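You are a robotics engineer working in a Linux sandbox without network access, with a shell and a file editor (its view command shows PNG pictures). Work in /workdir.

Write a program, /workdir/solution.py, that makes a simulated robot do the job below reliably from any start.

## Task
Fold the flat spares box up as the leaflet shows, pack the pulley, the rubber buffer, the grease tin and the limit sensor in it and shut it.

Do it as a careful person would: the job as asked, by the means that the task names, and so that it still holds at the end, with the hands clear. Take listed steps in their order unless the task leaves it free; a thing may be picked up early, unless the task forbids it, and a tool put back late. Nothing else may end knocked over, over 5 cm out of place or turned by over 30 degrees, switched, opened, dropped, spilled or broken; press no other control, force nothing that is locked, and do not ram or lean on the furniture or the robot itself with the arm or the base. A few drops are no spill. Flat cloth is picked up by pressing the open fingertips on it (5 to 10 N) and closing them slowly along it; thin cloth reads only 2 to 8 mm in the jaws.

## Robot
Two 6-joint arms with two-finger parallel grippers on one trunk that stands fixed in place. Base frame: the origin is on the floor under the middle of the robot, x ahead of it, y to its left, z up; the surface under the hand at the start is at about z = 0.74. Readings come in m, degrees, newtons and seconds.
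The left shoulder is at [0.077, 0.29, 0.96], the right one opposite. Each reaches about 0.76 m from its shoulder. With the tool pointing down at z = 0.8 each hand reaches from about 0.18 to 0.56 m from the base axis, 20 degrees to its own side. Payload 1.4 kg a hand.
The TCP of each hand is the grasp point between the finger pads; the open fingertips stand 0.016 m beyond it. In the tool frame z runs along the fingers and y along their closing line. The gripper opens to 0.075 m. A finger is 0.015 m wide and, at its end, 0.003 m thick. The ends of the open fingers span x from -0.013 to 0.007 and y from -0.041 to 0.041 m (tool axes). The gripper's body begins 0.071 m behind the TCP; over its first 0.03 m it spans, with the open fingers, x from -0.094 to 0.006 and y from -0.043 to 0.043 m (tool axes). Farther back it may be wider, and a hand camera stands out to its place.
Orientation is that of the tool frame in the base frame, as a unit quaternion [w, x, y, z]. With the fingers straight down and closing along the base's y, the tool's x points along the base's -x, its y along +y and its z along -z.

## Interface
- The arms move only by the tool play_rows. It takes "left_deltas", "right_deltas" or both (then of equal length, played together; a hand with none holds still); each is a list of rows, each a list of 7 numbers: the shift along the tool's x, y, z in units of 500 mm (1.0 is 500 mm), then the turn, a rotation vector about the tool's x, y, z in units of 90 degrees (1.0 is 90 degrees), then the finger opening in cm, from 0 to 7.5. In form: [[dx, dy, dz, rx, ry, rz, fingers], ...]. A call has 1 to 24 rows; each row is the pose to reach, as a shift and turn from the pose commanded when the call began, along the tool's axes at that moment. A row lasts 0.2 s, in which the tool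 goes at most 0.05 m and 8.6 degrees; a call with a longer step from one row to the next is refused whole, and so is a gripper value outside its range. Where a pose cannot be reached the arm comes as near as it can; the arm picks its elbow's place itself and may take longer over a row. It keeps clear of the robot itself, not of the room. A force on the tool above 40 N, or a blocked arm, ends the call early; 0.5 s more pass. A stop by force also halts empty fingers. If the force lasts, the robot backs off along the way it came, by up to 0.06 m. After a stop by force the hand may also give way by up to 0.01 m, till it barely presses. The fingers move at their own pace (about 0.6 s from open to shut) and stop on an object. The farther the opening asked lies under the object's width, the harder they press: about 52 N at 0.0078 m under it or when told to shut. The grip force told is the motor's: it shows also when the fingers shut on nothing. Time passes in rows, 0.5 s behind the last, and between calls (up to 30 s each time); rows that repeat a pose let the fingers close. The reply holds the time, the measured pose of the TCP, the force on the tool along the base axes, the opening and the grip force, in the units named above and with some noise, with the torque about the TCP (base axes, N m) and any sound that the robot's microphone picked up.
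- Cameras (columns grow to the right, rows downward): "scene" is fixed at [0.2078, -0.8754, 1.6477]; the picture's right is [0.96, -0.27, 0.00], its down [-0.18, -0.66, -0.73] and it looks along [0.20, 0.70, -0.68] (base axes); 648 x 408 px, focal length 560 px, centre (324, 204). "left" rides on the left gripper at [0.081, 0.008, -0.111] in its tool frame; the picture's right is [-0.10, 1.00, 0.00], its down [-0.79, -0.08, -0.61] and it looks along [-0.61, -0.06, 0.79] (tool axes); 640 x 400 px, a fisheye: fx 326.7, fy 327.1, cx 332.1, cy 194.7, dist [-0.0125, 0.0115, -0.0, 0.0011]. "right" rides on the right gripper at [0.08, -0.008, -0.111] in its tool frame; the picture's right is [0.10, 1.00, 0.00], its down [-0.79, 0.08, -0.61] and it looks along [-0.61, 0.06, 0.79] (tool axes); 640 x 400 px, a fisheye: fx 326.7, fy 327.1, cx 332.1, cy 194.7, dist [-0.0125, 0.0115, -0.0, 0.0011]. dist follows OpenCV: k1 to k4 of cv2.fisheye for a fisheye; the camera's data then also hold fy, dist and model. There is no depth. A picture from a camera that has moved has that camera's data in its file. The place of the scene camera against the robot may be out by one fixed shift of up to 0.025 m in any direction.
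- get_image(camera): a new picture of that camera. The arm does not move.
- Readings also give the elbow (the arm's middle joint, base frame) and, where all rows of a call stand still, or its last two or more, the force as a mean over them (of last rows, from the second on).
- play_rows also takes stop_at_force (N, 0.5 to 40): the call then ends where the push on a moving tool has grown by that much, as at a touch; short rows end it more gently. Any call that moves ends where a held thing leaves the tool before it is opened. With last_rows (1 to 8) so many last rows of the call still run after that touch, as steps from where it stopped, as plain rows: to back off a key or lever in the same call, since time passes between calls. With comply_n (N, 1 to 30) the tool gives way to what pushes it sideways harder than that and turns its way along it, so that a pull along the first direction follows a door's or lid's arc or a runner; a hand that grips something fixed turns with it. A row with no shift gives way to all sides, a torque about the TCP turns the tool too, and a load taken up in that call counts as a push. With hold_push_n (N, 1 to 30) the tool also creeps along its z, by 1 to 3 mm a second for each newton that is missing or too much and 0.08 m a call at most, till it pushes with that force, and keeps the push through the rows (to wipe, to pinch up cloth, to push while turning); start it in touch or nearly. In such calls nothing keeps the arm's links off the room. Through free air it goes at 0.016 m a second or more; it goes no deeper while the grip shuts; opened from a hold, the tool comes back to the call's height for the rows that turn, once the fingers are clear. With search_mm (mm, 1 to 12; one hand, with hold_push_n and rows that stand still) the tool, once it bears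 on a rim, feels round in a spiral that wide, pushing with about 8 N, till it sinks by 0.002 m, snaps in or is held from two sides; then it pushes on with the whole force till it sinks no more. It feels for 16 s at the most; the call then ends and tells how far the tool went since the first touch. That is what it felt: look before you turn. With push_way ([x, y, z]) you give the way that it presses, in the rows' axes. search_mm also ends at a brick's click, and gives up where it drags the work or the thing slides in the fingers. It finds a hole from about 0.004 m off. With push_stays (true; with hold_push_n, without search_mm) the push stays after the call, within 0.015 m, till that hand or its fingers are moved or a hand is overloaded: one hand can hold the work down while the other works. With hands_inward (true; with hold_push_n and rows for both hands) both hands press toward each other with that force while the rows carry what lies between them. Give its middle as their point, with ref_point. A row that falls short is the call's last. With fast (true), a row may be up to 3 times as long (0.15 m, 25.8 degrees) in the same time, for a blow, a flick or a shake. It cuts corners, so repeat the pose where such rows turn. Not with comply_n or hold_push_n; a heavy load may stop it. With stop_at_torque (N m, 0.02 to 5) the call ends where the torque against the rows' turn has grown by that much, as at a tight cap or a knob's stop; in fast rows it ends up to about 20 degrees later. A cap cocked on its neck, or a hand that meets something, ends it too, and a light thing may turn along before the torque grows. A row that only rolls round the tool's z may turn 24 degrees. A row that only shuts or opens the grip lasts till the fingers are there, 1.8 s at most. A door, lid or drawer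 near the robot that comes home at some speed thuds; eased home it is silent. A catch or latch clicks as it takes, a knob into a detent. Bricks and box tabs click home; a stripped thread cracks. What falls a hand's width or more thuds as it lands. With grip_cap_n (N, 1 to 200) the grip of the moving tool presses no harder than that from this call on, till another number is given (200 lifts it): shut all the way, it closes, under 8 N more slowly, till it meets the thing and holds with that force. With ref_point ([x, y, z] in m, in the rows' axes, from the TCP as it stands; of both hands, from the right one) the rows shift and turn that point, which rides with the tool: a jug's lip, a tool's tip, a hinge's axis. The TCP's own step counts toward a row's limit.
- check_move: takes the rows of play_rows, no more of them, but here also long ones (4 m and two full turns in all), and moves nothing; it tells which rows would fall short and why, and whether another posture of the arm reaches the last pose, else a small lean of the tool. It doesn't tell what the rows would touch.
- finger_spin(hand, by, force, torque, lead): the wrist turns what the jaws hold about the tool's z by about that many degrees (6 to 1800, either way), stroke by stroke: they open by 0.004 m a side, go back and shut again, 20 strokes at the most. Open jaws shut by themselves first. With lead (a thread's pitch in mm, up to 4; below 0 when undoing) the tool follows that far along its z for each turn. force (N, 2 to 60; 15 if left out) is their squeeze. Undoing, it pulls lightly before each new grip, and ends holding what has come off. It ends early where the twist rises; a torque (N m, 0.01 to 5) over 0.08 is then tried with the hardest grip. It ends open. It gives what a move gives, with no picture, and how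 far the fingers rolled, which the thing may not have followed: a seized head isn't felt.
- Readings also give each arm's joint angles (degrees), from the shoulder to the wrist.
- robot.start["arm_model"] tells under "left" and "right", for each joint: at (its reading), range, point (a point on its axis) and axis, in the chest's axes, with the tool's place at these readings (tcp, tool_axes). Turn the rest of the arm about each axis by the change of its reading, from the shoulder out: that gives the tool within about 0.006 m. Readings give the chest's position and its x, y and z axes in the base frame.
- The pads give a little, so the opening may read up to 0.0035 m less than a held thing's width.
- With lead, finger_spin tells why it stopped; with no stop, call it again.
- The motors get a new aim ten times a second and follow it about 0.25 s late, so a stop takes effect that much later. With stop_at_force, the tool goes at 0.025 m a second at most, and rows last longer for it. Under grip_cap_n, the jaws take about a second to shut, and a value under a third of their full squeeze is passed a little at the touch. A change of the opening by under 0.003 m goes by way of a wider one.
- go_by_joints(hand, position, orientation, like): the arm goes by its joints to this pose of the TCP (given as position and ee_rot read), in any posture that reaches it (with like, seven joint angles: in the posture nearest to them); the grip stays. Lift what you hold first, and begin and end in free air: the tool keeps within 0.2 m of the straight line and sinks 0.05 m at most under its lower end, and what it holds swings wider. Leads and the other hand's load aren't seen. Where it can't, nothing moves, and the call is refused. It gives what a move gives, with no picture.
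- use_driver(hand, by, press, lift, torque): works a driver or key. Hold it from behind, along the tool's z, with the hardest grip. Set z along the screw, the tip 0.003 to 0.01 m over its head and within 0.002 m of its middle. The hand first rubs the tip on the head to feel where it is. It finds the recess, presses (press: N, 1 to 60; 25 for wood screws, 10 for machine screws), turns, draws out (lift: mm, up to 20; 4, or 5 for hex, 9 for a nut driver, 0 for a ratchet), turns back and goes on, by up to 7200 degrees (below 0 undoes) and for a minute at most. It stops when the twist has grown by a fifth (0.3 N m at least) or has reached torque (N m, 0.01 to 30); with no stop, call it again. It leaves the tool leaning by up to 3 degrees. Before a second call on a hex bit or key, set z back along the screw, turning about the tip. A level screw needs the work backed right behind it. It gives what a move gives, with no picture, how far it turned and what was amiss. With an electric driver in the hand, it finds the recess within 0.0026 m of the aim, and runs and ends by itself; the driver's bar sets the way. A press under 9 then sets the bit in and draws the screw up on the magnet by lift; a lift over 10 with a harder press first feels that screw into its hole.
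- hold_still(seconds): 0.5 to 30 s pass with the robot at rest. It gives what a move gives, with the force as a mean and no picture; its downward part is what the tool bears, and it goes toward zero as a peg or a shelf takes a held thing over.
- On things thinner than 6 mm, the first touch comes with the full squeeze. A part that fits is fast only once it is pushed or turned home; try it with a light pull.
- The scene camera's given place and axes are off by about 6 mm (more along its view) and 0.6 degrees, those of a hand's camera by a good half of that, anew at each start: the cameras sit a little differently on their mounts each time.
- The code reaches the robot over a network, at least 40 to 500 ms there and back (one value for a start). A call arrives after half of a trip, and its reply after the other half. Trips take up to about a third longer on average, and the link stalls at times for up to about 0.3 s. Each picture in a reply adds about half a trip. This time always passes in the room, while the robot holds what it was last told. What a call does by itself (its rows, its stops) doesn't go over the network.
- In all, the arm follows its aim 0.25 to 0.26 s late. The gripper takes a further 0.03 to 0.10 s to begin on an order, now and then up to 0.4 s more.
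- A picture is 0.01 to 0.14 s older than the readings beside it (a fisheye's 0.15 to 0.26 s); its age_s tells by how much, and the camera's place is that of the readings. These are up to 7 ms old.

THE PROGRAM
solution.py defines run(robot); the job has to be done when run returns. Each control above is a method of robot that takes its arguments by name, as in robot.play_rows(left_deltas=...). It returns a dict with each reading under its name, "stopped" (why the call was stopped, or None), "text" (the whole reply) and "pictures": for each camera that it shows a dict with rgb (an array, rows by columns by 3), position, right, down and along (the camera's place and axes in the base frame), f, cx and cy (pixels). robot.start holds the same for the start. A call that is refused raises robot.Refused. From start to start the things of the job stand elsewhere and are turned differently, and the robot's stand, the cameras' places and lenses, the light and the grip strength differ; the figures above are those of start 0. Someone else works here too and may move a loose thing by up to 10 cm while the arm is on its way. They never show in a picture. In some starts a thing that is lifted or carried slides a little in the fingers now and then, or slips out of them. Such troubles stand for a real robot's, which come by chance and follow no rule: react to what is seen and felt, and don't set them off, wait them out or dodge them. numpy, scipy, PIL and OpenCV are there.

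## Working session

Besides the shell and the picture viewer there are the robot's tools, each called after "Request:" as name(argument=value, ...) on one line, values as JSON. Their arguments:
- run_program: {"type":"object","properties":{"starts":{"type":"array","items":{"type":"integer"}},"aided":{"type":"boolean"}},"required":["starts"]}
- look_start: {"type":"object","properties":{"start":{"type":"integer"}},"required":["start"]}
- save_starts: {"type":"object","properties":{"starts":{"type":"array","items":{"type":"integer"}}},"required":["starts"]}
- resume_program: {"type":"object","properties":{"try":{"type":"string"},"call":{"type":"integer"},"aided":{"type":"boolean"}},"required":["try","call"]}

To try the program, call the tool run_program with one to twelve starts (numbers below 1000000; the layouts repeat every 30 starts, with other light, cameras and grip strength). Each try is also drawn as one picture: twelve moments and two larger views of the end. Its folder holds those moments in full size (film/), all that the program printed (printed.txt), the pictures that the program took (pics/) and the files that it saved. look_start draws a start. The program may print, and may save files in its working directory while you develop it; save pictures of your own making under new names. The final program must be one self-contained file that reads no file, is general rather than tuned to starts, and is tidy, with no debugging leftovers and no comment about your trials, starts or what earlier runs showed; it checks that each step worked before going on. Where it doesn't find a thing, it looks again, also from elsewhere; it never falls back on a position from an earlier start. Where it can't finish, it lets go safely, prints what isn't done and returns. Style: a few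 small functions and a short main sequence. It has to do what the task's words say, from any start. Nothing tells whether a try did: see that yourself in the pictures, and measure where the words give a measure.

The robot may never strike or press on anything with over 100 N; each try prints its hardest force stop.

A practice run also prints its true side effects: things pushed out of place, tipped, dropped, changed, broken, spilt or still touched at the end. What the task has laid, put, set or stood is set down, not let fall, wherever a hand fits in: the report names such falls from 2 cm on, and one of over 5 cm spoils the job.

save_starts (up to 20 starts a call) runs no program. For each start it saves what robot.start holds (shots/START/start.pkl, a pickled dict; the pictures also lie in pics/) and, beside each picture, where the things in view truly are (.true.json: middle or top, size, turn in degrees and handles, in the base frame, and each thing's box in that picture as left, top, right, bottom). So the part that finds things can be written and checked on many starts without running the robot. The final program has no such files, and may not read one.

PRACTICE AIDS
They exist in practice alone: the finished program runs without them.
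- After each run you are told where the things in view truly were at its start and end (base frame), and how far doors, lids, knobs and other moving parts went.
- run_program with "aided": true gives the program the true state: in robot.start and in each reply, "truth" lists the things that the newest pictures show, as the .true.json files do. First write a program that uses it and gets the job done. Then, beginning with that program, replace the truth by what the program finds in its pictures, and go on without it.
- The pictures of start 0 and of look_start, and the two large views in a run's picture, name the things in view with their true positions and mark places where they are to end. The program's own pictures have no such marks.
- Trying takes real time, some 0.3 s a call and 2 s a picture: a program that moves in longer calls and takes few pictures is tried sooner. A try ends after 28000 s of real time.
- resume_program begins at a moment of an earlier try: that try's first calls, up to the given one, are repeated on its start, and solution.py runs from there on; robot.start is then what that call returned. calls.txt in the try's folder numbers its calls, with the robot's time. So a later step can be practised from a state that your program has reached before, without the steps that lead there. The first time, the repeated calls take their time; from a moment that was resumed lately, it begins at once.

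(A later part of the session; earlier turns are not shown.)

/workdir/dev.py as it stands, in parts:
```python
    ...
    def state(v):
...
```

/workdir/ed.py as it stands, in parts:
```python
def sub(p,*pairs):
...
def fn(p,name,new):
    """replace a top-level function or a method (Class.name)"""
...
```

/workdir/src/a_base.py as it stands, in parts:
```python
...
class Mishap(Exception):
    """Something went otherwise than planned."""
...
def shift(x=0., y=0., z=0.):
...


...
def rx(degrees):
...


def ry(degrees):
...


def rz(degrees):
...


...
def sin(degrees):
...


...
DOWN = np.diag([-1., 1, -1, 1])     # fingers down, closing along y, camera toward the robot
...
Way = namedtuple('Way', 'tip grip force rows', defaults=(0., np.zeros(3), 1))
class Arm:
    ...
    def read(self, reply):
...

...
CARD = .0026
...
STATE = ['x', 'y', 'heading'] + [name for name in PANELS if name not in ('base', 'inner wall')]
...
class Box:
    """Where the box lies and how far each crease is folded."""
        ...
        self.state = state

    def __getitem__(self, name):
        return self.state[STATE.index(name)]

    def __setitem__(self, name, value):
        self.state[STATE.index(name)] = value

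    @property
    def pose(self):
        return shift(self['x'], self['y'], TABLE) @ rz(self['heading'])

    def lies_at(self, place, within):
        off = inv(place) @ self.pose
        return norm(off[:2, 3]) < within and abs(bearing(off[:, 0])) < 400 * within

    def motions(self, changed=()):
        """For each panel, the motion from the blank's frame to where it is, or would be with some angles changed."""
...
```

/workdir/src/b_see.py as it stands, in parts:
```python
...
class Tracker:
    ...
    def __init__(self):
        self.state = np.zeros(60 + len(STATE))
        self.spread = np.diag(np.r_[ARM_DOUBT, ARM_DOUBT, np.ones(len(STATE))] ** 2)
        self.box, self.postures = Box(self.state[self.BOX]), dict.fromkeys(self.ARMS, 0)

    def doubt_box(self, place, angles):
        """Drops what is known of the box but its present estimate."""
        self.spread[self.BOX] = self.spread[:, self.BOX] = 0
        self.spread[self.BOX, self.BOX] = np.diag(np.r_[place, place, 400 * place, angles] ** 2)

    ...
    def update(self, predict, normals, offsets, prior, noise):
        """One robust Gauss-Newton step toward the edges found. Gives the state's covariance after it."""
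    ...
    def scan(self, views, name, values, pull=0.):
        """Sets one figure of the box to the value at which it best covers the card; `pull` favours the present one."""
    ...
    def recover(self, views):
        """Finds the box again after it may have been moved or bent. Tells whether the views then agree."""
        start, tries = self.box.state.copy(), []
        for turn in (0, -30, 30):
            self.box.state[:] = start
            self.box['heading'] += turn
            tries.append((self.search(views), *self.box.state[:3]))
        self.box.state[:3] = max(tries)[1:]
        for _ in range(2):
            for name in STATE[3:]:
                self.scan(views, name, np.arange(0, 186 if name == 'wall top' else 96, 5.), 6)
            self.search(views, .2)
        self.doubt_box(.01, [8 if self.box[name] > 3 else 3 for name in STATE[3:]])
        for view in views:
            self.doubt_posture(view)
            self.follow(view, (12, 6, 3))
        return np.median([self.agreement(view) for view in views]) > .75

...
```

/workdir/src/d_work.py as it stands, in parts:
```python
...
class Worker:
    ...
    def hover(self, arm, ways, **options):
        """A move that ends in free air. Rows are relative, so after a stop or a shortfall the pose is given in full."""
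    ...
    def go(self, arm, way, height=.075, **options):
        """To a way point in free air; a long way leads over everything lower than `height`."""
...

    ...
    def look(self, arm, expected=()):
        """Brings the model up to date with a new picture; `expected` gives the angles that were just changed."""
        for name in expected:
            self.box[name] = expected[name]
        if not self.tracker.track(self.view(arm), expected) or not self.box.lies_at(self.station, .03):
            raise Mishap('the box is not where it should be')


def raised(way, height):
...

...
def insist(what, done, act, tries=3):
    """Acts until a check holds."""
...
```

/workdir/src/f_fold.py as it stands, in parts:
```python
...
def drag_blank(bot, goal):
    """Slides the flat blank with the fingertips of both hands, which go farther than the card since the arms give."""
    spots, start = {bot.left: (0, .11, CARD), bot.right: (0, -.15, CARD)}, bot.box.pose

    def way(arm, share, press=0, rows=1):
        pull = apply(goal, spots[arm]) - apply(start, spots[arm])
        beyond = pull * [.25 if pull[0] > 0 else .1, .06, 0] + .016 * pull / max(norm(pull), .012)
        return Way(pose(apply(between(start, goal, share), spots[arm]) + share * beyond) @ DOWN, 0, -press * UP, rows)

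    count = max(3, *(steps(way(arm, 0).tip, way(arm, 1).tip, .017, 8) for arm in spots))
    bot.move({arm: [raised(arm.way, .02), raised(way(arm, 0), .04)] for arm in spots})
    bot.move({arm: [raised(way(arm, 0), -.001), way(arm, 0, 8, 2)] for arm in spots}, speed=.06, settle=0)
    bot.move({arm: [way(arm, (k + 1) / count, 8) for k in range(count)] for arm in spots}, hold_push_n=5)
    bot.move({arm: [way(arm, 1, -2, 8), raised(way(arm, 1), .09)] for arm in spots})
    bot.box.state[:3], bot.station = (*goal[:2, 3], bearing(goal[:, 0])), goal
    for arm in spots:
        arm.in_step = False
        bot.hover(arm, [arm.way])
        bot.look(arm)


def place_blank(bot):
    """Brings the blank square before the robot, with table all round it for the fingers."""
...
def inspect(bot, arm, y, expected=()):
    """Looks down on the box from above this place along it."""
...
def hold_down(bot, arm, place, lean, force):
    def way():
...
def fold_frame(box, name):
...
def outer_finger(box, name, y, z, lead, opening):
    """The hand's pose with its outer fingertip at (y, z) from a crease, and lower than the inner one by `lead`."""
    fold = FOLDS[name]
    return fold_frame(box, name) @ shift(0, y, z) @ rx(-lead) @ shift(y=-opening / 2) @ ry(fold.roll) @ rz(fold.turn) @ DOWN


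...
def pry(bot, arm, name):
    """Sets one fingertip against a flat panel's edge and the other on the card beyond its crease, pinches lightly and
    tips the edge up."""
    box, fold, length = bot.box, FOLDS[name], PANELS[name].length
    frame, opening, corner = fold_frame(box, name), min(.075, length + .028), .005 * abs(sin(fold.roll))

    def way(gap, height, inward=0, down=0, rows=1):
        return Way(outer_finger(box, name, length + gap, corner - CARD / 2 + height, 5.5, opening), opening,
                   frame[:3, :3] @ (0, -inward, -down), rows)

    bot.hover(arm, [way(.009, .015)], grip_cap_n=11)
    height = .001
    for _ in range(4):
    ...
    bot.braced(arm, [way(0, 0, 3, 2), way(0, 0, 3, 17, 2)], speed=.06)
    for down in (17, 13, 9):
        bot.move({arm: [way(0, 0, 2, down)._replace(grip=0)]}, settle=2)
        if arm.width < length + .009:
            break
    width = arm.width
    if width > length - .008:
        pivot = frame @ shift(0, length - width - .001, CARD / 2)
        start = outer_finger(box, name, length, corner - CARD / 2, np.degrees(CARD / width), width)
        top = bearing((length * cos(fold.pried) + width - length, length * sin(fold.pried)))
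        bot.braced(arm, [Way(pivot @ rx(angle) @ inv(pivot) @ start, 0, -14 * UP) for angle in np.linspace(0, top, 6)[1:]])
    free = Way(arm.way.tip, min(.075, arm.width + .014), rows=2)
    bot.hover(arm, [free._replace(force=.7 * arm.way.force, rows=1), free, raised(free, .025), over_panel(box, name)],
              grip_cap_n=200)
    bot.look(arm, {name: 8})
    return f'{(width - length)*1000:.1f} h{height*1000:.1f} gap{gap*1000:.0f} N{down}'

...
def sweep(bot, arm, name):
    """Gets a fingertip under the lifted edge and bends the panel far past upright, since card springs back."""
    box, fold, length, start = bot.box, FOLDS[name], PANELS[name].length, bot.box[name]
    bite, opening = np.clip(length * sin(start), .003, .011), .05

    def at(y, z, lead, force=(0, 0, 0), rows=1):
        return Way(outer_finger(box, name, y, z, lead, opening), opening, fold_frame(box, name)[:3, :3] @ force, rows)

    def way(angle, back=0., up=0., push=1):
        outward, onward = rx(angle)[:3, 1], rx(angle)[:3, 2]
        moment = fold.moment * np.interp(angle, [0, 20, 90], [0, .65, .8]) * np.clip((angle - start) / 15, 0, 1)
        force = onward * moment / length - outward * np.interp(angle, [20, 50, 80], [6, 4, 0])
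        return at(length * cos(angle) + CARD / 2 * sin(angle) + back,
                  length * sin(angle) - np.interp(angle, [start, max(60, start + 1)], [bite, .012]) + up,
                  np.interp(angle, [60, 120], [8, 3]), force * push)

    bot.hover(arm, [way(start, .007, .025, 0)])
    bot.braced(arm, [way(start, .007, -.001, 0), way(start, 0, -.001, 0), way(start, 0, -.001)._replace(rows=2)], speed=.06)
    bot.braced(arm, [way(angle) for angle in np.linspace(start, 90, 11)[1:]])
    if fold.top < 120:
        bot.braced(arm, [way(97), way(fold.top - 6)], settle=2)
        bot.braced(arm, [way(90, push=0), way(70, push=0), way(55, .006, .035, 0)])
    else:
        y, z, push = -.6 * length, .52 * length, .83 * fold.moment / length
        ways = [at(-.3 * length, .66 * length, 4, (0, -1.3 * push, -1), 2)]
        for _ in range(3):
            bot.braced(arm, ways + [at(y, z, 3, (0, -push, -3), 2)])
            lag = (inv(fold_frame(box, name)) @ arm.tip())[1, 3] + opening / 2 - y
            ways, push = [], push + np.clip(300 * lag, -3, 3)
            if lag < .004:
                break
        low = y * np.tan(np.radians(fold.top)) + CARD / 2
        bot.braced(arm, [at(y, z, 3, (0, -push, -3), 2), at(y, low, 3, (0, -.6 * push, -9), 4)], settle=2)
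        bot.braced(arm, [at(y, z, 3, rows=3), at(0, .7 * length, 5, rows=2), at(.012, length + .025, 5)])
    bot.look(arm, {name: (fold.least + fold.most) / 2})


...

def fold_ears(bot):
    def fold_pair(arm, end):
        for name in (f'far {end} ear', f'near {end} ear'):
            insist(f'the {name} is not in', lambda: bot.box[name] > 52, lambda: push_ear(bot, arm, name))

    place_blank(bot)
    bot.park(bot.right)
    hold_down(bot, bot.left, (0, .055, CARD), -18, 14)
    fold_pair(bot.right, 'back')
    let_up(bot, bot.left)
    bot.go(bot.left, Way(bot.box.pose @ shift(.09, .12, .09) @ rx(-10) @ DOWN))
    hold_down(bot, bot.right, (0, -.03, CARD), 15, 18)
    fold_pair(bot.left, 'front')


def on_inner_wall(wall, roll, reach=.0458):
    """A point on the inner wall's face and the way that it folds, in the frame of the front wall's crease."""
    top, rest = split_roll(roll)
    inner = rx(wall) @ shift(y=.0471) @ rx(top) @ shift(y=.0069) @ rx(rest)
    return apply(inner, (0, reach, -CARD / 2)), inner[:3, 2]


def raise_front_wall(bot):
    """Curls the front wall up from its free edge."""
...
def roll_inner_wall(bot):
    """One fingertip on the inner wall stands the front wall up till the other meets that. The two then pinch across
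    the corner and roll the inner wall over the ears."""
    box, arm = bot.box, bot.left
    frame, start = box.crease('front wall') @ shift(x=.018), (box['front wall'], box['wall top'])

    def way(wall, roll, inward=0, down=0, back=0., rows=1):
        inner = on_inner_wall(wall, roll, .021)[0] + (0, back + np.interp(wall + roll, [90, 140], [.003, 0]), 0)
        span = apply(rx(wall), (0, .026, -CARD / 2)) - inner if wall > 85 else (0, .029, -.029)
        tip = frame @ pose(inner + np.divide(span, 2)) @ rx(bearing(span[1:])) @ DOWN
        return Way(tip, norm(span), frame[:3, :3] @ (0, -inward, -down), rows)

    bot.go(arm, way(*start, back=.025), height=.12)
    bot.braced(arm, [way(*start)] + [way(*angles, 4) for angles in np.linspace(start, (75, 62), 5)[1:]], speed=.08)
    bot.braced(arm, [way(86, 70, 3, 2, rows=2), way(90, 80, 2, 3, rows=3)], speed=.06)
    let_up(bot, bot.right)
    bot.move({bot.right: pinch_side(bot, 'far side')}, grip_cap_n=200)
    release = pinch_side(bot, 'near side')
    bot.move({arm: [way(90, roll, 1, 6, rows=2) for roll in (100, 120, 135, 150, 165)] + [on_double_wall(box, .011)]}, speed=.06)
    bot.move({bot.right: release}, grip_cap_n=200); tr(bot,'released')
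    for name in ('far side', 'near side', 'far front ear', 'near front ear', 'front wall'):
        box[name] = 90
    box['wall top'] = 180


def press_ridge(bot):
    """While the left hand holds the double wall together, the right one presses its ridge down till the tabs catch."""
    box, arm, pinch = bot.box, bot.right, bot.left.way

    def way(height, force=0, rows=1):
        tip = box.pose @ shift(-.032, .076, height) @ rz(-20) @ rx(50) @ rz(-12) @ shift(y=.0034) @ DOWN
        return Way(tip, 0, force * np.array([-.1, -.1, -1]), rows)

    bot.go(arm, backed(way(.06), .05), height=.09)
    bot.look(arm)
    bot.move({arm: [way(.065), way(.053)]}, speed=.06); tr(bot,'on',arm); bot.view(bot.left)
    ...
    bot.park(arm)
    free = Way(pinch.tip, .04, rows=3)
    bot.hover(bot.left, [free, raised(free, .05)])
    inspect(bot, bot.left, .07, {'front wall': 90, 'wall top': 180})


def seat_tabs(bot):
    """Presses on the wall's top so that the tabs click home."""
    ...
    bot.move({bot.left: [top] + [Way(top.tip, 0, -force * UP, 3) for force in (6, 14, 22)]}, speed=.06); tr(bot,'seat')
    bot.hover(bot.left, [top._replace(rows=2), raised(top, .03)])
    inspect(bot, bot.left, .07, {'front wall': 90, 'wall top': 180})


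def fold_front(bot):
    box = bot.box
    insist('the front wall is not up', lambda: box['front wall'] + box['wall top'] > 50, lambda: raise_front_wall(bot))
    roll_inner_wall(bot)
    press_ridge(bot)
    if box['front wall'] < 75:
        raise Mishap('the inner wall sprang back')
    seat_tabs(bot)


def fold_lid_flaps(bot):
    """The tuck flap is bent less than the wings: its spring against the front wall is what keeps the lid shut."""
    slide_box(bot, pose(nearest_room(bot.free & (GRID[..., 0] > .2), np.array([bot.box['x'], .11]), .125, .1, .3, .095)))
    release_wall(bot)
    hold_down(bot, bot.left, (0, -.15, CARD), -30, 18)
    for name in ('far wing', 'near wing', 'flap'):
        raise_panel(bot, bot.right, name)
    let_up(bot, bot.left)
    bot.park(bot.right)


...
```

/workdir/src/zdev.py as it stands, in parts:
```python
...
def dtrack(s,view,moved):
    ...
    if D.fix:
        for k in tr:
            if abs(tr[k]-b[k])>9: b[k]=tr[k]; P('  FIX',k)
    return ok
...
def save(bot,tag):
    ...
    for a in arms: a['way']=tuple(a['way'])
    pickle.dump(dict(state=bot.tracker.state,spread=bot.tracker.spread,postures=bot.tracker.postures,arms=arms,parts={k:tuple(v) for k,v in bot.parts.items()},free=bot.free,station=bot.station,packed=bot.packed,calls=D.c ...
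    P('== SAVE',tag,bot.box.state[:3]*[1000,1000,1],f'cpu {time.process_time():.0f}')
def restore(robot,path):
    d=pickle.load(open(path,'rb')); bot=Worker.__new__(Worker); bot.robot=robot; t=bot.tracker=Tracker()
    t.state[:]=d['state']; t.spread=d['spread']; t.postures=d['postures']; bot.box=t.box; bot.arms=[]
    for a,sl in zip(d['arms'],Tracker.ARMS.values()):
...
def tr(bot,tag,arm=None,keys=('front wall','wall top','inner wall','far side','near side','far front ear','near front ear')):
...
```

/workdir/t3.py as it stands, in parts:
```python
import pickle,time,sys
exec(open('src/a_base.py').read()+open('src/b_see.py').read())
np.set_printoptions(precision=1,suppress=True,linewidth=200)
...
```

```bash
cd /workdir; ls runs | tail -3; sed -n '/^15[5-9]\|^1[6-9][0-9]\|^2[0-9][0-9]/p' runs/079_start17/det.txt | grep -v resync | cut -c1-230 | tail -62
```

```text
077_start7
078_start7
079_start17
167 lift_edge r 0.93 d[-0 3 1] Fwing=0(0)  
168 pry | l [-1 -145 1] lag[2 2 -2] w0.0 F[-2 2 25] want[0 0 18] | R [81 -233 21] lag[1 0 -1] w66.9 F[-7 -2 1] want[0 0 0]
169 pry | L [-0 -145 1] lag[2 1 -3] w0.0 F[-5 6 24] want[-2 -0 18] | R [75 -233 6] lag[-4 -0 -0] w67.2 F[-3 -4 4] want[3 0 0]
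170 pry | L [-1 -145 0] lag[2 1 -2] w0.0 F[-2 7 27] want[0 0 18] | R [77 -233 10] lag[0 -0 1] w66.9 F[-7 -2 2] want[0 0 0]
171 pry | L [-0 -144 1] lag[2 1 -3] w0.0 F[-5 5 26] want[-2 -0 18] | R [76 -232 6] lag[-5 -2 1] w67.2 F[4 -2 3] want[3 0 0]
172 pry | L [-1 -145 1] lag[2 1 -2] w0.0 F[-1 2 24] want[0 0 18] | R [78 -232 12] lag[0 -1 -0] w66.9 F[-6 -2 1] want[0 0 0]
173 pry | L [-0 -145 1] lag[2 1 -3] w0.0 F[-6 5 25] want[-2 -0 18] | R [72 -231 7] lag[-2 -3 0] w67.2 F[4 0 2] want[3 0 0]
174 pry | L [-0 -145 1] lag[2 1 -3] w0.0 F[-4 5 26] want[-2 -0 18] | R [70 -234 2] lag[-1 -2 1] w66.6 F[0 -1 25] want[3 0 17]
175 pry | l [-0 -145 1] lag[2 1 -3] w0.0 F[-4 3 25] want[-2 -0 18] | R [78 -234 1] lag[-9 -2 2] w48.7 F[-1 -1 23] want[2 0 17]
176 pry | l [-0 -145 1] lag[2 1 -3] w0.0 F[-4 4 25] want[-2 -0 18] | R [80 -233 2] lag[-10 -2 1] w43.4 F[5 1 17] want[2 0 13]
177 pry | L [-1 -145 1] lag[1 2 -3] w0.0 F[-3 3 26] want[0 0 18] | R [68 -235 6] lag[7 -1 5] w0.8 F[-3 -1 7] want[0 0 14]
178 pry | l [-1 -145 1] lag[1 2 -3] w0.0 F[-3 3 26] want[0 0 18] | R [85 -265 37] lag[-1 0 -0] w59.9 F[-7 -1 1] want[0 0 0]
179 pry r 0.93 d[-2 1 -0] FS=81(89) Fwing=3(2)  
179    pry far wing excess 4.2 h2.6 gap2 N13
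180 pry | l [-3 -144 1] lag[1 2 -3] w0.0 F[-3 3 25] want[0 0 18] | R [82 -233 20] lag[-0 -0 1] w66.9 F[-8 -3 2] want[0 0 0]
181 pry | L [-1 -143 1] lag[1 1 -3] w0.0 F[-5 3 25] want[-2 -0 18] | R [74 -232 7] lag[-4 -1 -1] w66.9 F[5 1 4] want[3 0 0]
182 pry | L [-1 -143 1] lag[1 1 -3] w0.0 F[-4 3 24] want[-2 -0 18] | R [71 -235 2] lag[-2 -1 1] w66.6 F[-0 -2 24] want[3 0 17]
183 pry | l [-1 -144 1] lag[1 1 -3] w0.0 F[-3 3 25] want[-2 -0 18] | R [79 -235 1] lag[-9 -1 2] w49.8 F[-0 -1 22] want[2 0 17]
184 pry | l [-1 -144 1] lag[1 1 -3] w0.0 F[-4 4 25] want[-2 -0 18] | R [81 -233 3] lag[-11 -2 1] w40.9 F[3 -1 17] want[2 0 13]
185 pry | L [-2 -145 1] lag[1 2 -3] w0.0 F[-2 3 26] want[0 0 18] | R [67 -236 5] lag[8 -0 6] w0.0 F[-2 -1 9] want[0 0 14]
186 pry | l [-2 -144 1] lag[1 2 -3] w0.0 F[-1 3 24] want[0 0 18] | R [87 -264 37] lag[-3 -1 -0] w59.9 F[-7 -1 1] want[0 0 0]
187 pry r 0.95 d[-3 0 -1] FS=80(89) Fwing=12(11)  
187    pry far wing excess 1.7 h1.0 gap4 N13
188 sweep | l [-3 -144 1] lag[1 2 -3] w0.0 F[-1 3 25] want[0 0 18] | R [88 -232 30] lag[-0 -1 -0] w50.1 F[-8 -2 1] want[0 0 0]
189 sweep | L [-1 -143 1] lag[1 1 -3] w0.0 F[-5 4 24] want[-4 -0 18] | R [80 -233 6] lag[-4 -1 -2] w50.4 F[2 -2 9] want[6 0 1]
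190 sweep | L [-1 -142 1] lag[1 0 -3] w0.0 F[-6 4 23] want[-4 -0 18] | R [55 -231 31] lag[-16 -3 -1] w50.7 F[11 -0 -0] want[5 0 -0]
191 sweep | L [-1 -142 1] lag[1 -0 -3] w0.0 F[-2 2 24] want[-4 -0 18] | R [24 -231 23] lag[-10 -4 -1] w50.7 F[9 0 2] want[6 0 3]
192 sweep | L [-0 -142 1] lag[1 -0 -3] w0.0 F[-6 2 23] want[-5 -0 18] | R [21 -231 21] lag[-8 -4 1] w50.7 F[9 1 -1] want[7 0 3]
193 sweep | L [-1 -142 1] lag[0 -0 -3] w0.0 F[-2 2 25] want[-3 -0 18] | R [14 -232 8] lag[0 -3 -0] w50.1 F[0 -1 17] want[5 0 9]
194 sweep | L [-3 -144 0] lag[0 2 -2] w0.0 F[-4 3 26] want[0 0 18] | R [55 -233 68] lag[-1 -1 -0] w50.1 F[-0 1 -3] want[0 0 0]
195 sweep r 0.96 d[0 1 -0] Fwing=89(92)  
196 lift_edge | l [-3 -143 0] lag[1 2 -2] w0.0 F[-2 2 26] want[0 0 18] | R [-86 -265 39] lag[2 -1 -2] w60.2 F[1 -2 4] want[0 0 0]
197 lift_edge r 0.95 d[4 -0 2] Nwing=1(0)  
198 pry | l [-1 -144 0] lag[1 2 -2] w0.0 F[-3 3 26] want[0 0 18] | R [-85 -234 21] lag[3 0 -0] w67.2 F[-1 -1 4] want[0 0 0]
199 pry | L [-3 -143 -0] lag[1 2 -2] w0.0 F[-2 3 26] want[2 -0 18] | R [-83 -236 6] lag[12 3 1] w67.5 F[-2 -1 4] want[-3 0 0]
200 pry | L [-2 -144 1] lag[2 2 -2] w0.0 F[-1 1 25] want[0 0 18] | R [-88 -236 10] lag[3 3 1] w67.2 F[4 1 -3] want[0 0 0]
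201 pry | L [-4 -143 0] lag[1 2 -2] w0.0 F[0 3 24] want[2 -0 18] | R [-70 -234 8] lag[-0 1 -1] w67.5 F[-4 -1 3] want[-3 0 0]
202 pry | L [-3 -144 0] lag[1 2 -2] w0.0 F[1 3 24] want[2 -0 18] | R [-74 -236 4] lag[1 -0 -0] w66.9 F[-0 -3 29] want[-3 0 17]
203 pry | l [-3 -144 0] lag[1 2 -2] w0.0 F[0 3 24] want[2 -0 18] | R [-83 -236 3] lag[9 -0 1] w47.3 F[-2 -3 29] want[-2 0 17]
204 pry | L [-2 -145 1] lag[1 3 -3] w0.0 F[-3 4 26] want[0 0 18] | R [-72 -236 12] lag[-4 2 2] w27.4 F[2 2 16] want[0 0 14]
205 pry | l [-2 -145 1] lag[1 3 -3] w0.0 F[-2 3 25] want[0 0 18] | R [-87 -266 37] lag[3 1 0] w59.6 F[5 0 -2] want[0 0 0]
206 pry r 0.95 d[-0 0 -0] Nwing=3(2)  
206    pry near wing excess 8.1 h1.8 gap-0 N17
207 pry | l [-2 -144 1] lag[1 3 -3] w0.0 F[-1 3 24] want[0 0 18] | R [-84 -234 20] lag[2 0 0] w66.6 F[1 -1 3] want[0 0 0]
208 pry | L [-3 -144 0] lag[1 2 -2] w0.0 F[-1 3 26] want[2 -0 18] | R [-79 -236 6] lag[8 3 1] w66.9 F[-0 1 0] want[-3 0 0]
209 pry | L [-1 -144 1] lag[1 2 -3] w0.0 F[-3 3 24] want[0 0 18] | R [-81 -233 12] lag[-0 -0 -0] w66.6 F[4 1 -4] want[0 0 0]
210 pry | L [-3 -144 0] lag[1 2 -2] w0.0 F[1 3 24] want[2 -0 18] | R [-71 -234 8] lag[0 1 -0] w66.9 F[-3 -1 -3] want[-3 0 0]
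211 pry | L [-2 -145 1] lag[-0 3 -3] w0.0 F[-1 5 24] want[2 -0 18] | R [-74 -237 4] lag[0 1 -0] w66.4 F[-2 -1 29] want[-3 0 17]
212 pry | l [-2 -145 1] lag[-0 3 -3] w0.0 F[-1 4 25] want[2 -0 18] | R [-80 -235 4] lag[6 -0 -0] w51.5 F[-1 -3 28] want[-2 0 17]
213 pry | l [-2 -144 1] lag[-0 3 -3] w0.0 F[-1 4 25] want[2 -0 18] | R [-82 -236 4] lag[9 1 0] w43.7 F[-4 -2 24] want[-2 0 13]
214 pry | L [-2 -144 1] lag[1 2 -3] w0.0 F[-2 3 22] want[0 0 18] | R [-76 -236 13] lag[-0 2 1] w28.6 F[0 1 14] want[0 0 14]
215 pry | l [-2 -144 1] lag[1 2 -3] w0.0 F[-1 3 22] want[0 0 18] | R [-87 -266 37] lag[3 1 0] w59.9 F[6 1 -3] want[0 0 0]
216 pry r 0.97 d[1 1 0] Nwing=14(14)  
216    pry near wing excess 4.5 h1.8 gap0 N13
217 sweep | l [-1 -144 1] lag[1 2 -3] w0.0 F[-1 2 22] want[0 0 18] | R [-89 -234 30] lag[1 1 -0] w50.1 F[2 0 1] want[0 0 0]
218   ! sweep stopped in row 5 (right hand): the force on the tool passed its limit at 42 N (the readings are from after the stop); the commanded pose is now the measured one
218 MISHAP a move was stopped
218 UNFINISHED a move was stopped
219 let_go | L [-1 -147 5] lag[-0 0 -1] w0.0 F[5 -1 3] want[0 0 0] | R [-94 -236 6] lag[0 -0 0] w50.1 F[-3 -4 11] want[0 0 0]
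220 let_go | L [-3 -144 63] lag[1 -2 6] w39.8 F[1 -1 -4] want[0 0 0] | R [-92 -235 69] lag[-1 -1 2] w57.7 F[1 0 -5] want[0 0 0]
221 let_go | L [-38 137 119] lag[1 -1 1] w39.8 F[5 -1 -1] want[0 0 0] | r [-93 -236 69] lag[-1 -1 2] w57.7 F[1 1 -4] want[0 0 0]
223 let_go | l [-34 135 121] lag[-2 1 -1] w39.8 F[-4 1 -1] want[0 0 0] | R [-37 -345 119] lag[0 1 1] w57.7 F[-6 -1 0] want[0 0 0]
```

```bash
cd /workdir; cat > /tmp/e1.py <<'E'
from ed import *
import re
s=open('src/f_fold.py').read()
s=re.sub(r"; tr\(bot,[^)]*\)(; bot.view\(bot.left\))?","",s)
open('src/f_fold.py','w').write(s)
sub('f_fold.py',
"""    return fold_frame(box, name) @ shift(0, y, z) @ rx(-lead) @ shift(y=-opening / 2) @ ry(fold.roll) @ rz(fold.turn) @ DOWN
""","""    corner = fold_frame(box, name) @ shift(0, y, z + .005 * abs(sin(fold.roll)))
    return corner @ rx(-lead) @ shift(y=-opening / 2) @ ry(fold.roll) @ rz(fold.turn) @ DOWN
""",
"frame, opening, corner = fold_frame(box, name), min(.075, length + .028), .005 * abs(sin(fold.roll))","frame, opening = fold_frame(box, name), min(.075, length + .028)",
"length + gap, corner - CARD / 2 + height, 5.5","length + gap, height - CARD / 2, 5.5",
"length, corner - CARD / 2, np.degrees","length, -CARD / 2, np.degrees",
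"bite, opening = np.clip(length * sin(start), .003, .011), .05","bite, opening = np.clip(length * sin(start) + .0005, .003, .007), .05",
"[bite, .012]) + up","[bite, .0135]) + up",
"y, z, push = -.6 * length, .52 * length,","y, z, push = -.6 * length, .48 * length,",
"at(-.3 * length, .66 * length, 4","at(-.3 * length, .62 * length, 4",
"low = y * np.tan(np.radians(fold.top)) + CARD / 2","low = y * np.tan(np.radians(fold.top))",
"""    for name in ('far side', 'near side', 'far front ear', 'near front ear', 'front wall'):
        box[name] = 90
    box['wall top'] = 180
""","""    box.update(LOCKED)
""",
"""    def way(wall, roll, inward=0, down=0, back=0., rows=1):
""","""    def way(wall, roll, inward=0, down=0, back=0., rows=1):
        roll = max(roll, start[1])
""",
"""    inspect(bot, bot.left, .07, {'front wall': 90, 'wall top': 180})


def seat_tabs""","""    inspect(bot, bot.left, .07, {'front wall': 90})


def seat_tabs""",
"""    bot.hover(bot.left, [top._replace(rows=2), raised(top, .03)])
    inspect(bot, bot.left, .07, {'front wall': 90, 'wall top': 180})
""","""    bot.hover(bot.left, [top._replace(rows=2), raised(top, .03)])
""",
"spots, start = {bot.left: (0, .11, CARD),","spots, start = {bot.left: (0, .11 if bot.box['front wall'] < 10 else .04, CARD),",
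"def on_inner_wall(","""LOCKED = {'far side': 89, 'near side': 89, 'far front ear': 90, 'near front ear': 90, 'front wall': 89.5, 'wall top': 180}
SPRUNG = {'far side': 81, 'near side': 81, 'far front ear': 80, 'near front ear': 80, 'wall top': 100}


def on_inner_wall(""")
fn('f_fold.py','fold_front','''
def fold_front(bot):
    box = bot.box
    if not bot.tracker.fast:
        if not bot.right.way.force.any():
            place_blank(bot)
            hold_base(bot)
        insist('the front wall is not up', lambda: box['front wall'] + box['wall top'] > 50, lambda: raise_front_wall(bot))
        bot.sounds = ''
        roll_inner_wall(bot)
        press_ridge(bot)
        if box['front wall'] < 75:
            box.update(SPRUNG)
            raise Mishap('the inner wall sprang back')
        box.update(LOCKED)
        bot.tracker.fast = set(LOCKED)
    for _ in range(2):
        if bot.sounds.count('click') < 2:
            seat_tabs(bot)
''')
sub('f_fold.py',"""    bot.go(bot.left, Way(bot.box.pose @ shift(.09, .12, .09) @ rx(-10) @ DOWN))
    hold_down(bot, bot.right, (0, -.03, CARD), 15, 18)
""","""    hold_base(bot)
""","def fold_ears(bot):",'''def hold_base(bot):
    """The right hand holds the base down while the left one works on the front."""
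    bot.go(bot.left, Way(bot.box.pose @ shift(.09, .12, .09) @ rx(-10) @ DOWN))
    hold_down(bot, bot.right, (0, -.03, CARD), 15, 18)


def fold_ears(bot):''')
sub('a_base.py',"""    @property
    def pose(self):""","""    def update(self, angles):
        for name, angle in dict(angles).items():
            self[name] = angle

    @property
    def pose(self):""")
sub('d_work.py',"""        for name in expected:
            self.box[name] = expected[name]
""","""        self.box.update(expected)
""")
sub('b_see.py',"""        self.box, self.postures = Box(self.state[self.BOX]), dict.fromkeys(self.ARMS, 0)
""","""        self.box, self.postures = Box(self.state[self.BOX]), dict.fromkeys(self.ARMS, 0)
        self.fast = set()       # the panels that can no longer move
""","""        self.spread[self.BOX] = self.spread[:, self.BOX] = 0
""","""        angles = [.05 if name in self.fast else angle for name, angle in zip(STATE[3:], angles)]
        self.spread[self.BOX] = self.spread[:, self.BOX] = 0
""","""            for name in STATE[3:]:
                self.scan(views""","""            for name in [name for name in STATE[3:] if name not in self.fast]:
                self.scan(views""")
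sub('zdev.py',"packed=bot.packed,calls","packed=bot.packed,fast=bot.tracker.fast,calls","t.postures=d['postures'];","t.postures=d['postures']; t.fast=d.get('fast',set(LOCKED) if t.box['wall top']>170 else set()); t.box.update(LOCKED if t.fast else {});",
"for k in tr:\n            if abs(tr[k]-b[k])>9: b[k]=tr[k]; P","for k in tr:\n            if abs(tr[k]-b[k])>12: b[k]=tr[k]; P")
E
python3 /tmp/e1.py; ./mk.sh 'def run(robot): D.fix=False; D.tries=2; dev(robot,resume=(79,"fold_front"))'
```

```text
(no output)
```

Request:
resume_program(try="079_start17", call=155, aided=true)

```text
start 17: the program ran to its end; ended at 790 s after 298 calls; force stops 0; side effects: none; picture: runs/080_start17/film.png
truly, at the start (base frame, m): flat spares box middle [0.336, 0.01, 0.741], turned 165.0 degrees; pulley middle [0.525, 0.163, 0.749], turned 140.0 degrees; flat spares box inside top [0.336, 0.008, 0.743], turned 165.0 degrees; rubber buffer middle [0.537, 0.037, 0.749], turned 161.0 degrees; grease tin middle [0.576, -0.073, 0.749], turned -169.0 degrees; limit sensor middle [0.563, -0.137, 0.748], turned 100.0 degrees; flat spares box left lid wing middle [0.365, -0.204, 0.741], turned to 0.0 degrees (shut 90.0, open 0.0); flat spares box right front ear middle [0.272, 0.134, 0.741], turned to -0.0 degrees (shut 90.0, open 0.0); flat spares box front wall middle [0.363, 0.107, 0.741], turned to -0.0 degrees (shut 90.0, open 0.0); flat spares box wall top middle [0.37, 0.133, 0.741], turned to -0.0 degrees (shut 90.0, open 0.0); flat spares box lid middle [0.284, -0.178, 0.741], turned to 0.0 degrees (shut 90.0, open 0.0); flat spares box inner wall middle [0.377, 0.158, 0.741], turned to 0.0 degrees (shut 90.0, open 0.0); flat spares box left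 back ear middle [0.401, -0.111, 0.741], turned to 0.0 degrees (shut 90.0, open 0.0); flat spares box right side middle [0.245, 0.035, 0.741], turned to -0.0 degrees (shut 90.0, open 0.0); flat spares box back wall middle [0.31, -0.087, 0.741], turned to -0.0 degrees (shut 90.0, open 0.0); flat spares box lid flap middle [0.26, -0.265, 0.741], turned to 0.0 degrees (shut 90.0, open 0.0)
truly, at the end (base frame, m): flat spares box middle [0.334, -0.008, 0.741], turned -180.0 degrees; pulley middle [0.309, 0.027, 0.752], turned 158.0 degrees; flat spares box inside top [0.334, -0.01, 0.743], turned -180.0 degrees; rubber buffer middle [0.359, -0.03, 0.752], turned -170.0 degrees; grease tin middle [0.355, 0.019, 0.752], turned 169.0 degrees; limit sensor middle [0.309, -0.032, 0.751], turned 88.0 degrees; flat spares box right lid wing middle [0.268, -0.207, 0.759], turned to 91.7 degrees (shut 90.0, open 0.0); flat spares box lid flap middle [0.335, -0.29, 0.753], turned to 37.7 degrees (shut 90.0, open 0.0); flat spares box lid middle [0.335, -0.203, 0.741], turned to -0.0 degrees (shut 90.0, open 0.0); flat spares box left lid wing middle [0.401, -0.206, 0.759], turned to 91.7 degrees (shut 90.0, open 0.0); white guide roller middle [0.375, 0.29, 0.746], turned -90.0 degrees; orange bridge bar middle [0.3, 0.33, 0.744], turned 0.0 degrees; flat spares box back wall middle [0.334, -0.108, 0.741], turned to 0.0 degrees (shut 90.0, open 0.0); brass spacer middle [0.375, 0.365, 0.746], turned -90.0 degrees; flat spares box right back ear middle [0.289, -0.081, 0.765], turned to 90.1 degrees (shut 90.0, open 0.0); white guide roller middle [0.45, 0.29, 0.746], turned -90.0 degrees
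truly, parts that move: flat spares box left lid wing turns from 90 (shut) to 0 (open) degrees: 0 at the start, 0 to 172 on the way, 91.7 at the end; flat spares box right front ear turns from 90 (shut) to 0 (open) degrees: -0 at the start, -0 to 105.9 on the way, 89.6 at the end; flat spares box front wall turns from 90 (shut) to 0 (open) degrees: -0 at the start, -0 to 91.6 on the way, 89.4 at the end; flat spares box wall top turns from 90 (shut) to 0 (open) degrees: -0 at the start, -0 to 90.5 on the way, 82.6 at the end; flat spares box lid turns from 90 (shut) to 0 (open) degrees: 0 at the start, -0.2 to 0.2 on the way, -0 at the end; flat spares box inner wall turns from 90 (shut) to 0 (open) degrees: 0 at the start, 0 to 122.9 on the way, 96.5 at the end; flat spares box left back ear turns from 90 (shut) to 0 (open) degrees: 0 at the start, 0 to 172 on the way, 90.7 at the end; flat spares box right side turns from 90 (shut) to 0 (open) degrees: -0 at the start, -0 to 92 on the way, 88.9 at the end
```

```bash
cd /workdir; ./show.sh 80 'resync|drag|push_ear|left the tool'
```

```text
== 080_start17
157 slide_box ; 162 release_wall ; 175 pry Fwing=1(1) x3.6 h1.0 gap4 N13; 184 pry Fwing=1(0) x7.3 h1.8 gap1 N17; 194 pry Fwing=1(1) x2.8 h1.8 gap2 N13; 204 pry Fwing=1(1) x3.6 h1.8 gap3 N13; 214 pry Fwing=1(1) x4.2 h1.8 gap3 N13; 214 MISHAP the edge of the far wing could not be lifted; 227 recover True [0.99, 0.96, 0.99, 0.98, 0.96, 0.96] [1 1 1]; 229 slide_box ; 234 release_wall ; 247 pry Fwing=1(1) x5.3 h1.0 gap2 N13; 255 pry Fwing=1(1) x2.0 h1.0 gap1 N13; 263 pry Fwing=2(2) x2.8 h1.0 gap3 N13; 272 pry Fwing=12(13) x7.8 h1.8 gap2 N17; 279 sweep Fwing=90(92); 289 pry Nwing=6(6) x7.6 h1.0 gap1 N13; 298 pry Nwing=14(13) x8.7 h1.8 gap0 N17; 306 sweep Nwing=92(92); 314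 ! pry right reach 6:  the other arm; short by 0.007 m and 7.0 degrees); 318 pry flap=7(8) x3.5 h1.0 gap0 N13; 324 ! pry right reach 6:  the other arm; short by 0.007 m and 7.0 degrees); 328 pry flap=13(14) x3.5 h1.0 gap-2 N13; 334 sweep flap=48(49); 336 == SAVE fold_lid_flaps [357 103 1] cpu 15
338 slide_box ; 343 crease_back_ear ; 346 crease_back_ear 0.97 d[-8 -0 -1] e[-4 0 1] FBE=86(91); 348 crease_back_ear ; 351 crease_back_ear FBE=86(91) NBE=90(90); 354 release_wall ; 354 == SAVE ready_to_pack [338 3 1] cpu 17
359 pick rubber buffer left h-30 lean25 w32.8 err [0 -3]; 362 carry rubber buffer True; 367 pick grease tin right h23 lean25 w39.5 err [-5 -2]; 370 carry grease tin True; 375 pick limit sensor right h11 lean15 w43.7 err [-3 -2]; 378 carry limit sensor True; 383 pick pulley left h-18 lean10 w32.8 err [5 -6]; 386 carry pulley True; 386 == SAVE pack [338 3 1] cpu 17
389 hold_down 0.98 d[-1 11 2]  ; 392 lift_lid ; 397 lift_lid back=-0; 399 lift_lid ; 404 lift_lid back=-0; 406 lift_lid ; 411 lift_lid back=-0; 411 MISHAP the lid could not be lifted; 424 recover True [0.99, 0.98, 0.97, 0.81, 0.93, 0.91] [-1 2 0]; 430 lift_lid ; 435 lift_lid back=0; 437 lift_lid ; 442 lift_lid back=0; 444 lift_lid ; 449 lift_lid back=0; 449 MISHAP the lid could not be lifted; 449 UNFINISHED the lid could not be lifted
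```

```bash
cd /workdir; sed -n '/^38[6-9]\|^39[0-9]\|^40[0-4]/p' runs/080_start17/det.txt | grep -v resync | cut -c1-230; grep -n "def lift_lid" -A32 seq.py | head -80
```

```text
386 carry | L [-22 25 64] lag[-2 1 0] w42.6 F[-0 -1 -3] want[0 0 0] | r [-21 -241 122] lag[1 -1 -2] w54.3 F[1 -0 -1] want[0 0 0]
386 carry pulley True
386 == SAVE pack [338 3 1] cpu 17
387 shut | l [-22 26 65] lag[-2 0 -0] w42.6 F[-1 -1 -4] want[0 0 0] | R [-21 -241 122] lag[1 -1 -2] w54.3 F[0 1 -1] want[0 0 0]
388 hold_down | L [2 123 98] lag[-2 -0 1] w0.0 F[-6 -1 1] want[0 0 0] | r [-21 -241 122] lag[1 -1 -2] w54.3 F[0 -1 -1] want[0 0 0]
389 hold_down l 0.98 d[-1 11 2]   
390 hold_down | L [-3 73 49] lag[3 1 -2] w0.0 F[-4 2 12] want[0 0 9] | r [-13 -231 122] lag[1 -1 -2] w54.3 F[-0 0 -0] want[0 0 0]
391 lift_lid | l [-3 73 49] lag[3 1 -2] w0.0 F[-4 1 12] want[0 0 9] | R [-2 -265 67] lag[2 -1 1] w40.3 F[-2 0 2] want[0 0 0]
392 lift_lid r 0.99 d[1 1 0]   
393 lift_lid | l [1 75 48] lag[3 -0 -1] w0.0 F[-4 2 11] want[0 0 9] | R [-3 -266 23] lag[3 -1 -1] w40.3 F[-0 1 4] want[0 0 0]
394 lift_lid | l [1 75 48] lag[2 -0 -1] w0.0 F[-2 2 11] want[0 0 9] | R [-1 -266 21] lag[1 -1 1] w0.8 F[1 0 0] want[0 0 0]
395 lift_lid | l [2 75 48] lag[2 -0 -1] w0.0 F[-1 2 11] want[0 0 9] | R [-0 -243 95] lag[0 -1 -0] w0.8 F[3 2 1] want[0 0 0]
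396 lift_lid | l [2 75 48] lag[2 -0 -1] w0.0 F[-1 2 12] want[0 0 9] | R [-1 -254 130] lag[1 0 1] w59.6 F[-0 1 -4] want[0 0 0]
397 lift_lid r 0.99 d[-1 2 -0] back=-0  
398 lift_lid | l [2 76 48] lag[2 -0 -1] w0.0 F[-2 3 10] want[0 0 9] | R [-2 -266 66] lag[2 -1 -0] w40.0 F[-0 0 3] want[0 0 0]
399 lift_lid r 0.99 d[1 -2 0]  e[-4 3 0] 
400 lift_lid | l [2 75 48] lag[2 0 -1] w0.0 F[-1 1 11] want[0 0 9] | R [-4 -265 22] lag[4 -1 -0] w40.0 F[-0 -1 4] want[0 0 0]
401 lift_lid | l [2 75 48] lag[2 0 -1] w0.0 F[-1 2 11] want[0 0 9] | R [-2 -265 21] lag[2 -2 1] w0.0 F[-1 -1 1] want[0 0 0]
402 lift_lid | l [2 75 48] lag[2 0 -1] w0.0 F[-2 2 11] want[0 0 9] | R [-2 -246 94] lag[2 2 1] w0.0 F[6 3 -0] want[0 0 0]
403 lift_lid | l [2 75 48] lag[2 0 -1] w0.0 F[-1 1 12] want[0 0 9] | R [0 -254 128] lag[-0 0 2] w59.6 F[-0 1 -4] want[0 0 0]
404 lift_lid r 0.99 d[-2 3 0] back=-0  
166:def lift_lid(b,arm):
167-    H=b.box.crease('back wall'); f0,l0=b.box.angles['back wall'],b.box.angles['lid']
168-    def way(f,l,tilt,w,dz=0,rows=1): return Way(H@shift(z=dz)@pose(apply(lid_frame(f,l),(0,.143,0)))@rx(tilt)@shift(z=.02)@rz(180)@DOWN,w,rows=rows)
169-    go(b,arm,way(f0,l0,-5,.04,.04)); b.move({arm:[way(f0,l0,-5,.04)]},settle=1); b.move({arm:[way(f0,l0,-5,0)]},settle=3,grip_cap_n=20); b.say('flap held',arm)
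170-    b.move({arm:[way(f,l,t,0) for f,l,t in ((8,4,4),(18,8,10),(28,12,15),(38,14,18),(48,16,20),(56,18,20))]},speed=.1,settle=1); b.say('lifted',arm)
171-    b.move({arm:[way(f,l,t,0) for f,l,t in ((44,14,20),(30,10,18),)]},speed=.1,settle=1)
172-    b.move({arm:[way(26,8,12,.06,0,3),way(26,8,12,.06,.04)]},grip_cap_n=200); b.look(); b.say('off')
173-def lid_way(b,f,l,tilt,w=.075,back=0,push=1,bite=.025,rows=1):
174-    H=b.box.crease('back wall'); C=lid_frame(f,l); s=max(f+l,90-tilt)
175-    p=apply(C,(0,.143,-.0013))+[0,back,0]-bite*np.array([0,cos(s),sin(s)])
176-    return Way(H@pose(p)@rx(-tilt)@shift(y=-w/2)@rz(180)@DOWN,w,H[:3,:3]@C[:3,2]*.8*push,rows)
177-def raise_lid(b,arm):
178-    f0,l0=b.box.angles['back wall'],b.box.angles['lid']
179-    k=lid_way(b,f0,l0,40,back=.016,push=0)
180-    b.hover(arm,[Way(k.tip@shift(z=-.07),.075),k]); b.say('under',arm)
181-    for part in (((f0+6,l0+2,40),(40,14,40)),((55,16,38),(70,18,35)),((82,20,32),(88,28,30))):
182-        b.move({arm:[lid_way(b,*k) for k in part]},speed=.1,settle=1); b.look(); b.say(str(part[-1]),arm)
183-def crush_ear(b,arm,name,top=174,r=.04):
184-    sx=1 if 'far' in name else -1
185-    P=b.box.pose; H=b.box.crease(name); a0=b.box.angles[name]
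186-    R=P[:3,:3]@(rx(22)@ry(-22 if sx>0 else 0)@DOWN)[:3,:3]
187-    def way(a,back=0,dz=0,push=1):
188-        p=apply(H@rx(a),(0,r,-.0013-np.interp(a,[90,170],[.004,.008])-back)); n=(H@rx(a))[:3,2]
189-        return Way(pose(p+dz*Z,R),0,n*push*np.interp(a,[a0,150,170],[0,1.2,2.5]))
190-    go(b,arm,way(a0,.012,.05,0))
191-    b.move({arm:[way(a0,.012,0,0)]+[way(a) for a in np.linspace(a0,top,9)]},speed=.1,settle=2); b.say('ear top',arm)
192-    b.move({arm:[way(a,push=0) for a in np.linspace(top,110,4)[1:]]+[way(110,.004,.05,0)]},speed=.1); b.look(); b.say('off')
193-def corner_way(b,out,w,rows=1,press=0): return Way(b.box.pose@shift(-.0715,.05,.032)@rx(-48)@shift(z=out)@rz(-90)@DOWN,w,-press*Z,rows)
194-def grip_corner(b,arm):
195-    go(b,arm,corner_way(b,.055,.035),height=.1); b.move({arm:[corner_way(b,0,.035)]},speed=.1,settle=1); b.move({arm:[corner_way(b,0,0)]},settle=3,grip_cap_n=40)
196-    b.move({arm:[corner_way(b,0,0,2,4)]},settle=1); b.say('corner',arm)
197-def free_corner(b,arm):
198-    T=arm.way.tip
--
252:def lift_lid(b,arm):
253-    H=b.box.crease('back wall'); f0,l0=b.box.angles['back wall'],b.box.angles['lid']
254-    def way(f,l,tilt,w,dz=0,rows=1): return Way(H@shift(z=dz)@pose(apply(lid_frame(f,l),(0,.143,0)))@rx(tilt)@shift(z=.02)@rz(180)@DOWN,w,rows=rows)
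255-    go(b,arm,way(f0,l0,0,.04,.04)); b.move({arm:[way(f0,l0,0,.04)]},settle=1); b.move({arm:[way(f0,l0,0,0)]},settle=3,grip_cap_n=20); b.say('flap held',arm)
256-    b.move({arm:[way(f,l,t,0) for f,l,t in ((8,4,14),(18,8,27),(28,12,38),(38,14,45),(45,15,48))]},speed=.1,settle=1); b.say('lifted',arm)
257-    b.move({arm:[way(f,l,t,0) for f,l,t in ((32,12,42),(18,6,26),)]},speed=.1,settle=1)
258-    b.move({arm:[way(14,4,18,.06,0,3),way(14,4,10,.06,.04)]},grip_cap_n=200); b.look(); b.say('off')
259:def lift_lid(b,arm):
260-    H=b.box.crease('back wall'); f0,l0=b.box.angles['back wall'],b.box.angles['lid']
261-    def way(f,l,tilt,w,dz=0,rows=1,pull=0): return Way(H@shift(z=dz)@pose(apply(lid_frame(f,l),(0,.143,0)))@rx(tilt)@shift(z=.02)@rz(180)@DOWN,w,(H@rx(f))[:3,1]*pull,rows)
262-    go(b,arm,way(f0,l0,0,.04,.04)); b.move({arm:[way(f0,l0,0,.04)]},settle=1); b.move({arm:[way(f0,l0,0,0)]},settle=3,grip_cap_n=20); b.say('flap held',arm)
263-    b.move({arm:[way(f,l,t,0,pull=1) for f,l,t in ((8,2,10),(18,4,20),(28,6,26),(38,8,26),(48,10,22))]},speed=.1,settle=1); b.say('lifted',arm)
264-    b.move({arm:[way(f,l,t,0) for f,l,t in ((34,8,25),(20,4,20),)]},speed=.1,settle=1)
265-    b.move({arm:[way(16,3,15,.06,0,3),way(16,3,10,.06,.04)]},grip_cap_n=200); b.look(); b.say('off')
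266-
267-def shut(b):
268-    press_wall(b,b.left); arm=b.right
269-    lift_lid(b,arm); b.save("lifted")
270-    f0,l0=b.box.angles['back wall'],b.box.angles['lid']; H=b.box.crease('back wall')
271-    assert f0+l0>8
272-    k=lid_way(b,f0,l0,40,w=.075,back=.016,push=0,bite=.03)
273-    b.hover(arm,[lid_way(b,f0,l0,40,w=.075,back=.04,push=0,bite=-.03),k]); b.say('under',arm)
274-    for part in (((f0+8,l0+2,38),(45,5,32),(60,7,25)),((77,9,20),(88,16,18),(90,26,18)),((90,38,16),(90,48,14))):
275-        b.move({arm:[lid_way(b,*k,w=.075,bite=.03) for k in part]},speed=.1,settle=1); b.say(str(part[-1]),arm)
276-    b.save('half')
277-    T=b.left.way.tip
278-    b.move({b.left:[Way(T,rows=2),Way(shift(0,.01,.006)@T),Way(shift(0,.10,.05)@T)]}); b.look('left'); b.say('free',arm)
279-    b.move({arm:[lid_way(b,*k,w=.075,bite=bite,push=0) for k,bite in (((90,56,8),.032),((89,64,2),.034))]},speed=.1,settle=1); b.say('64',arm)
280-    b.look('left'); b.save('low')
281-def tuck(b):
282-    arm=b.right; H=b.box.crease('back wall'); kw=dict(D=.034,E=.018,press=1)
283-    b.move({arm:[tuck_way(H,89,66,60,rows=3,**kw),tuck_way(H,89,66,80,rows=2,**kw),tuck_way(H,89,68,104,rows=2,**kw)]},speed=.06,settle=1); b.say('tuck',arm); b.look('left')
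284-    b.move({arm:[tuck_way(H,88,75,104,rows=2,**kw),tuck_way(H,88,82,100,rows=2,**kw)]},speed=.06,settle=1); b.say('in',arm); b.look('left'); b.save('in')
285-    H=b.box.crease('back wall'); kw['press']=2
286-    b.move({arm:[tuck_way(H,88,84,100,w=.06,tilt=3,rows=4,**kw)]},speed=.06,settle=1); b.say('open',arm)
287-    b.move({arm:[tuck_way(H,90,90,90,w=.06,tilt=12,rows=3,**kw)]},speed=.06,settle=2); b.say('shut',arm); b.look('left')
288-    b.move({arm:[Way(shift(z=.05)@arm.way.tip,.06)]},speed=.04,settle=2); b.look(); b.say('off',arm); b.robot.hold_still(seconds=10); b.look('left');  b.say('later',arm)
289-
290-def corner(H,slope,tilt,w,D=.04,press=0,rows=1,f=88):
291-    A=apply(lid_frame(f,180-slope-f),(0,.143-D,-.0013))
```

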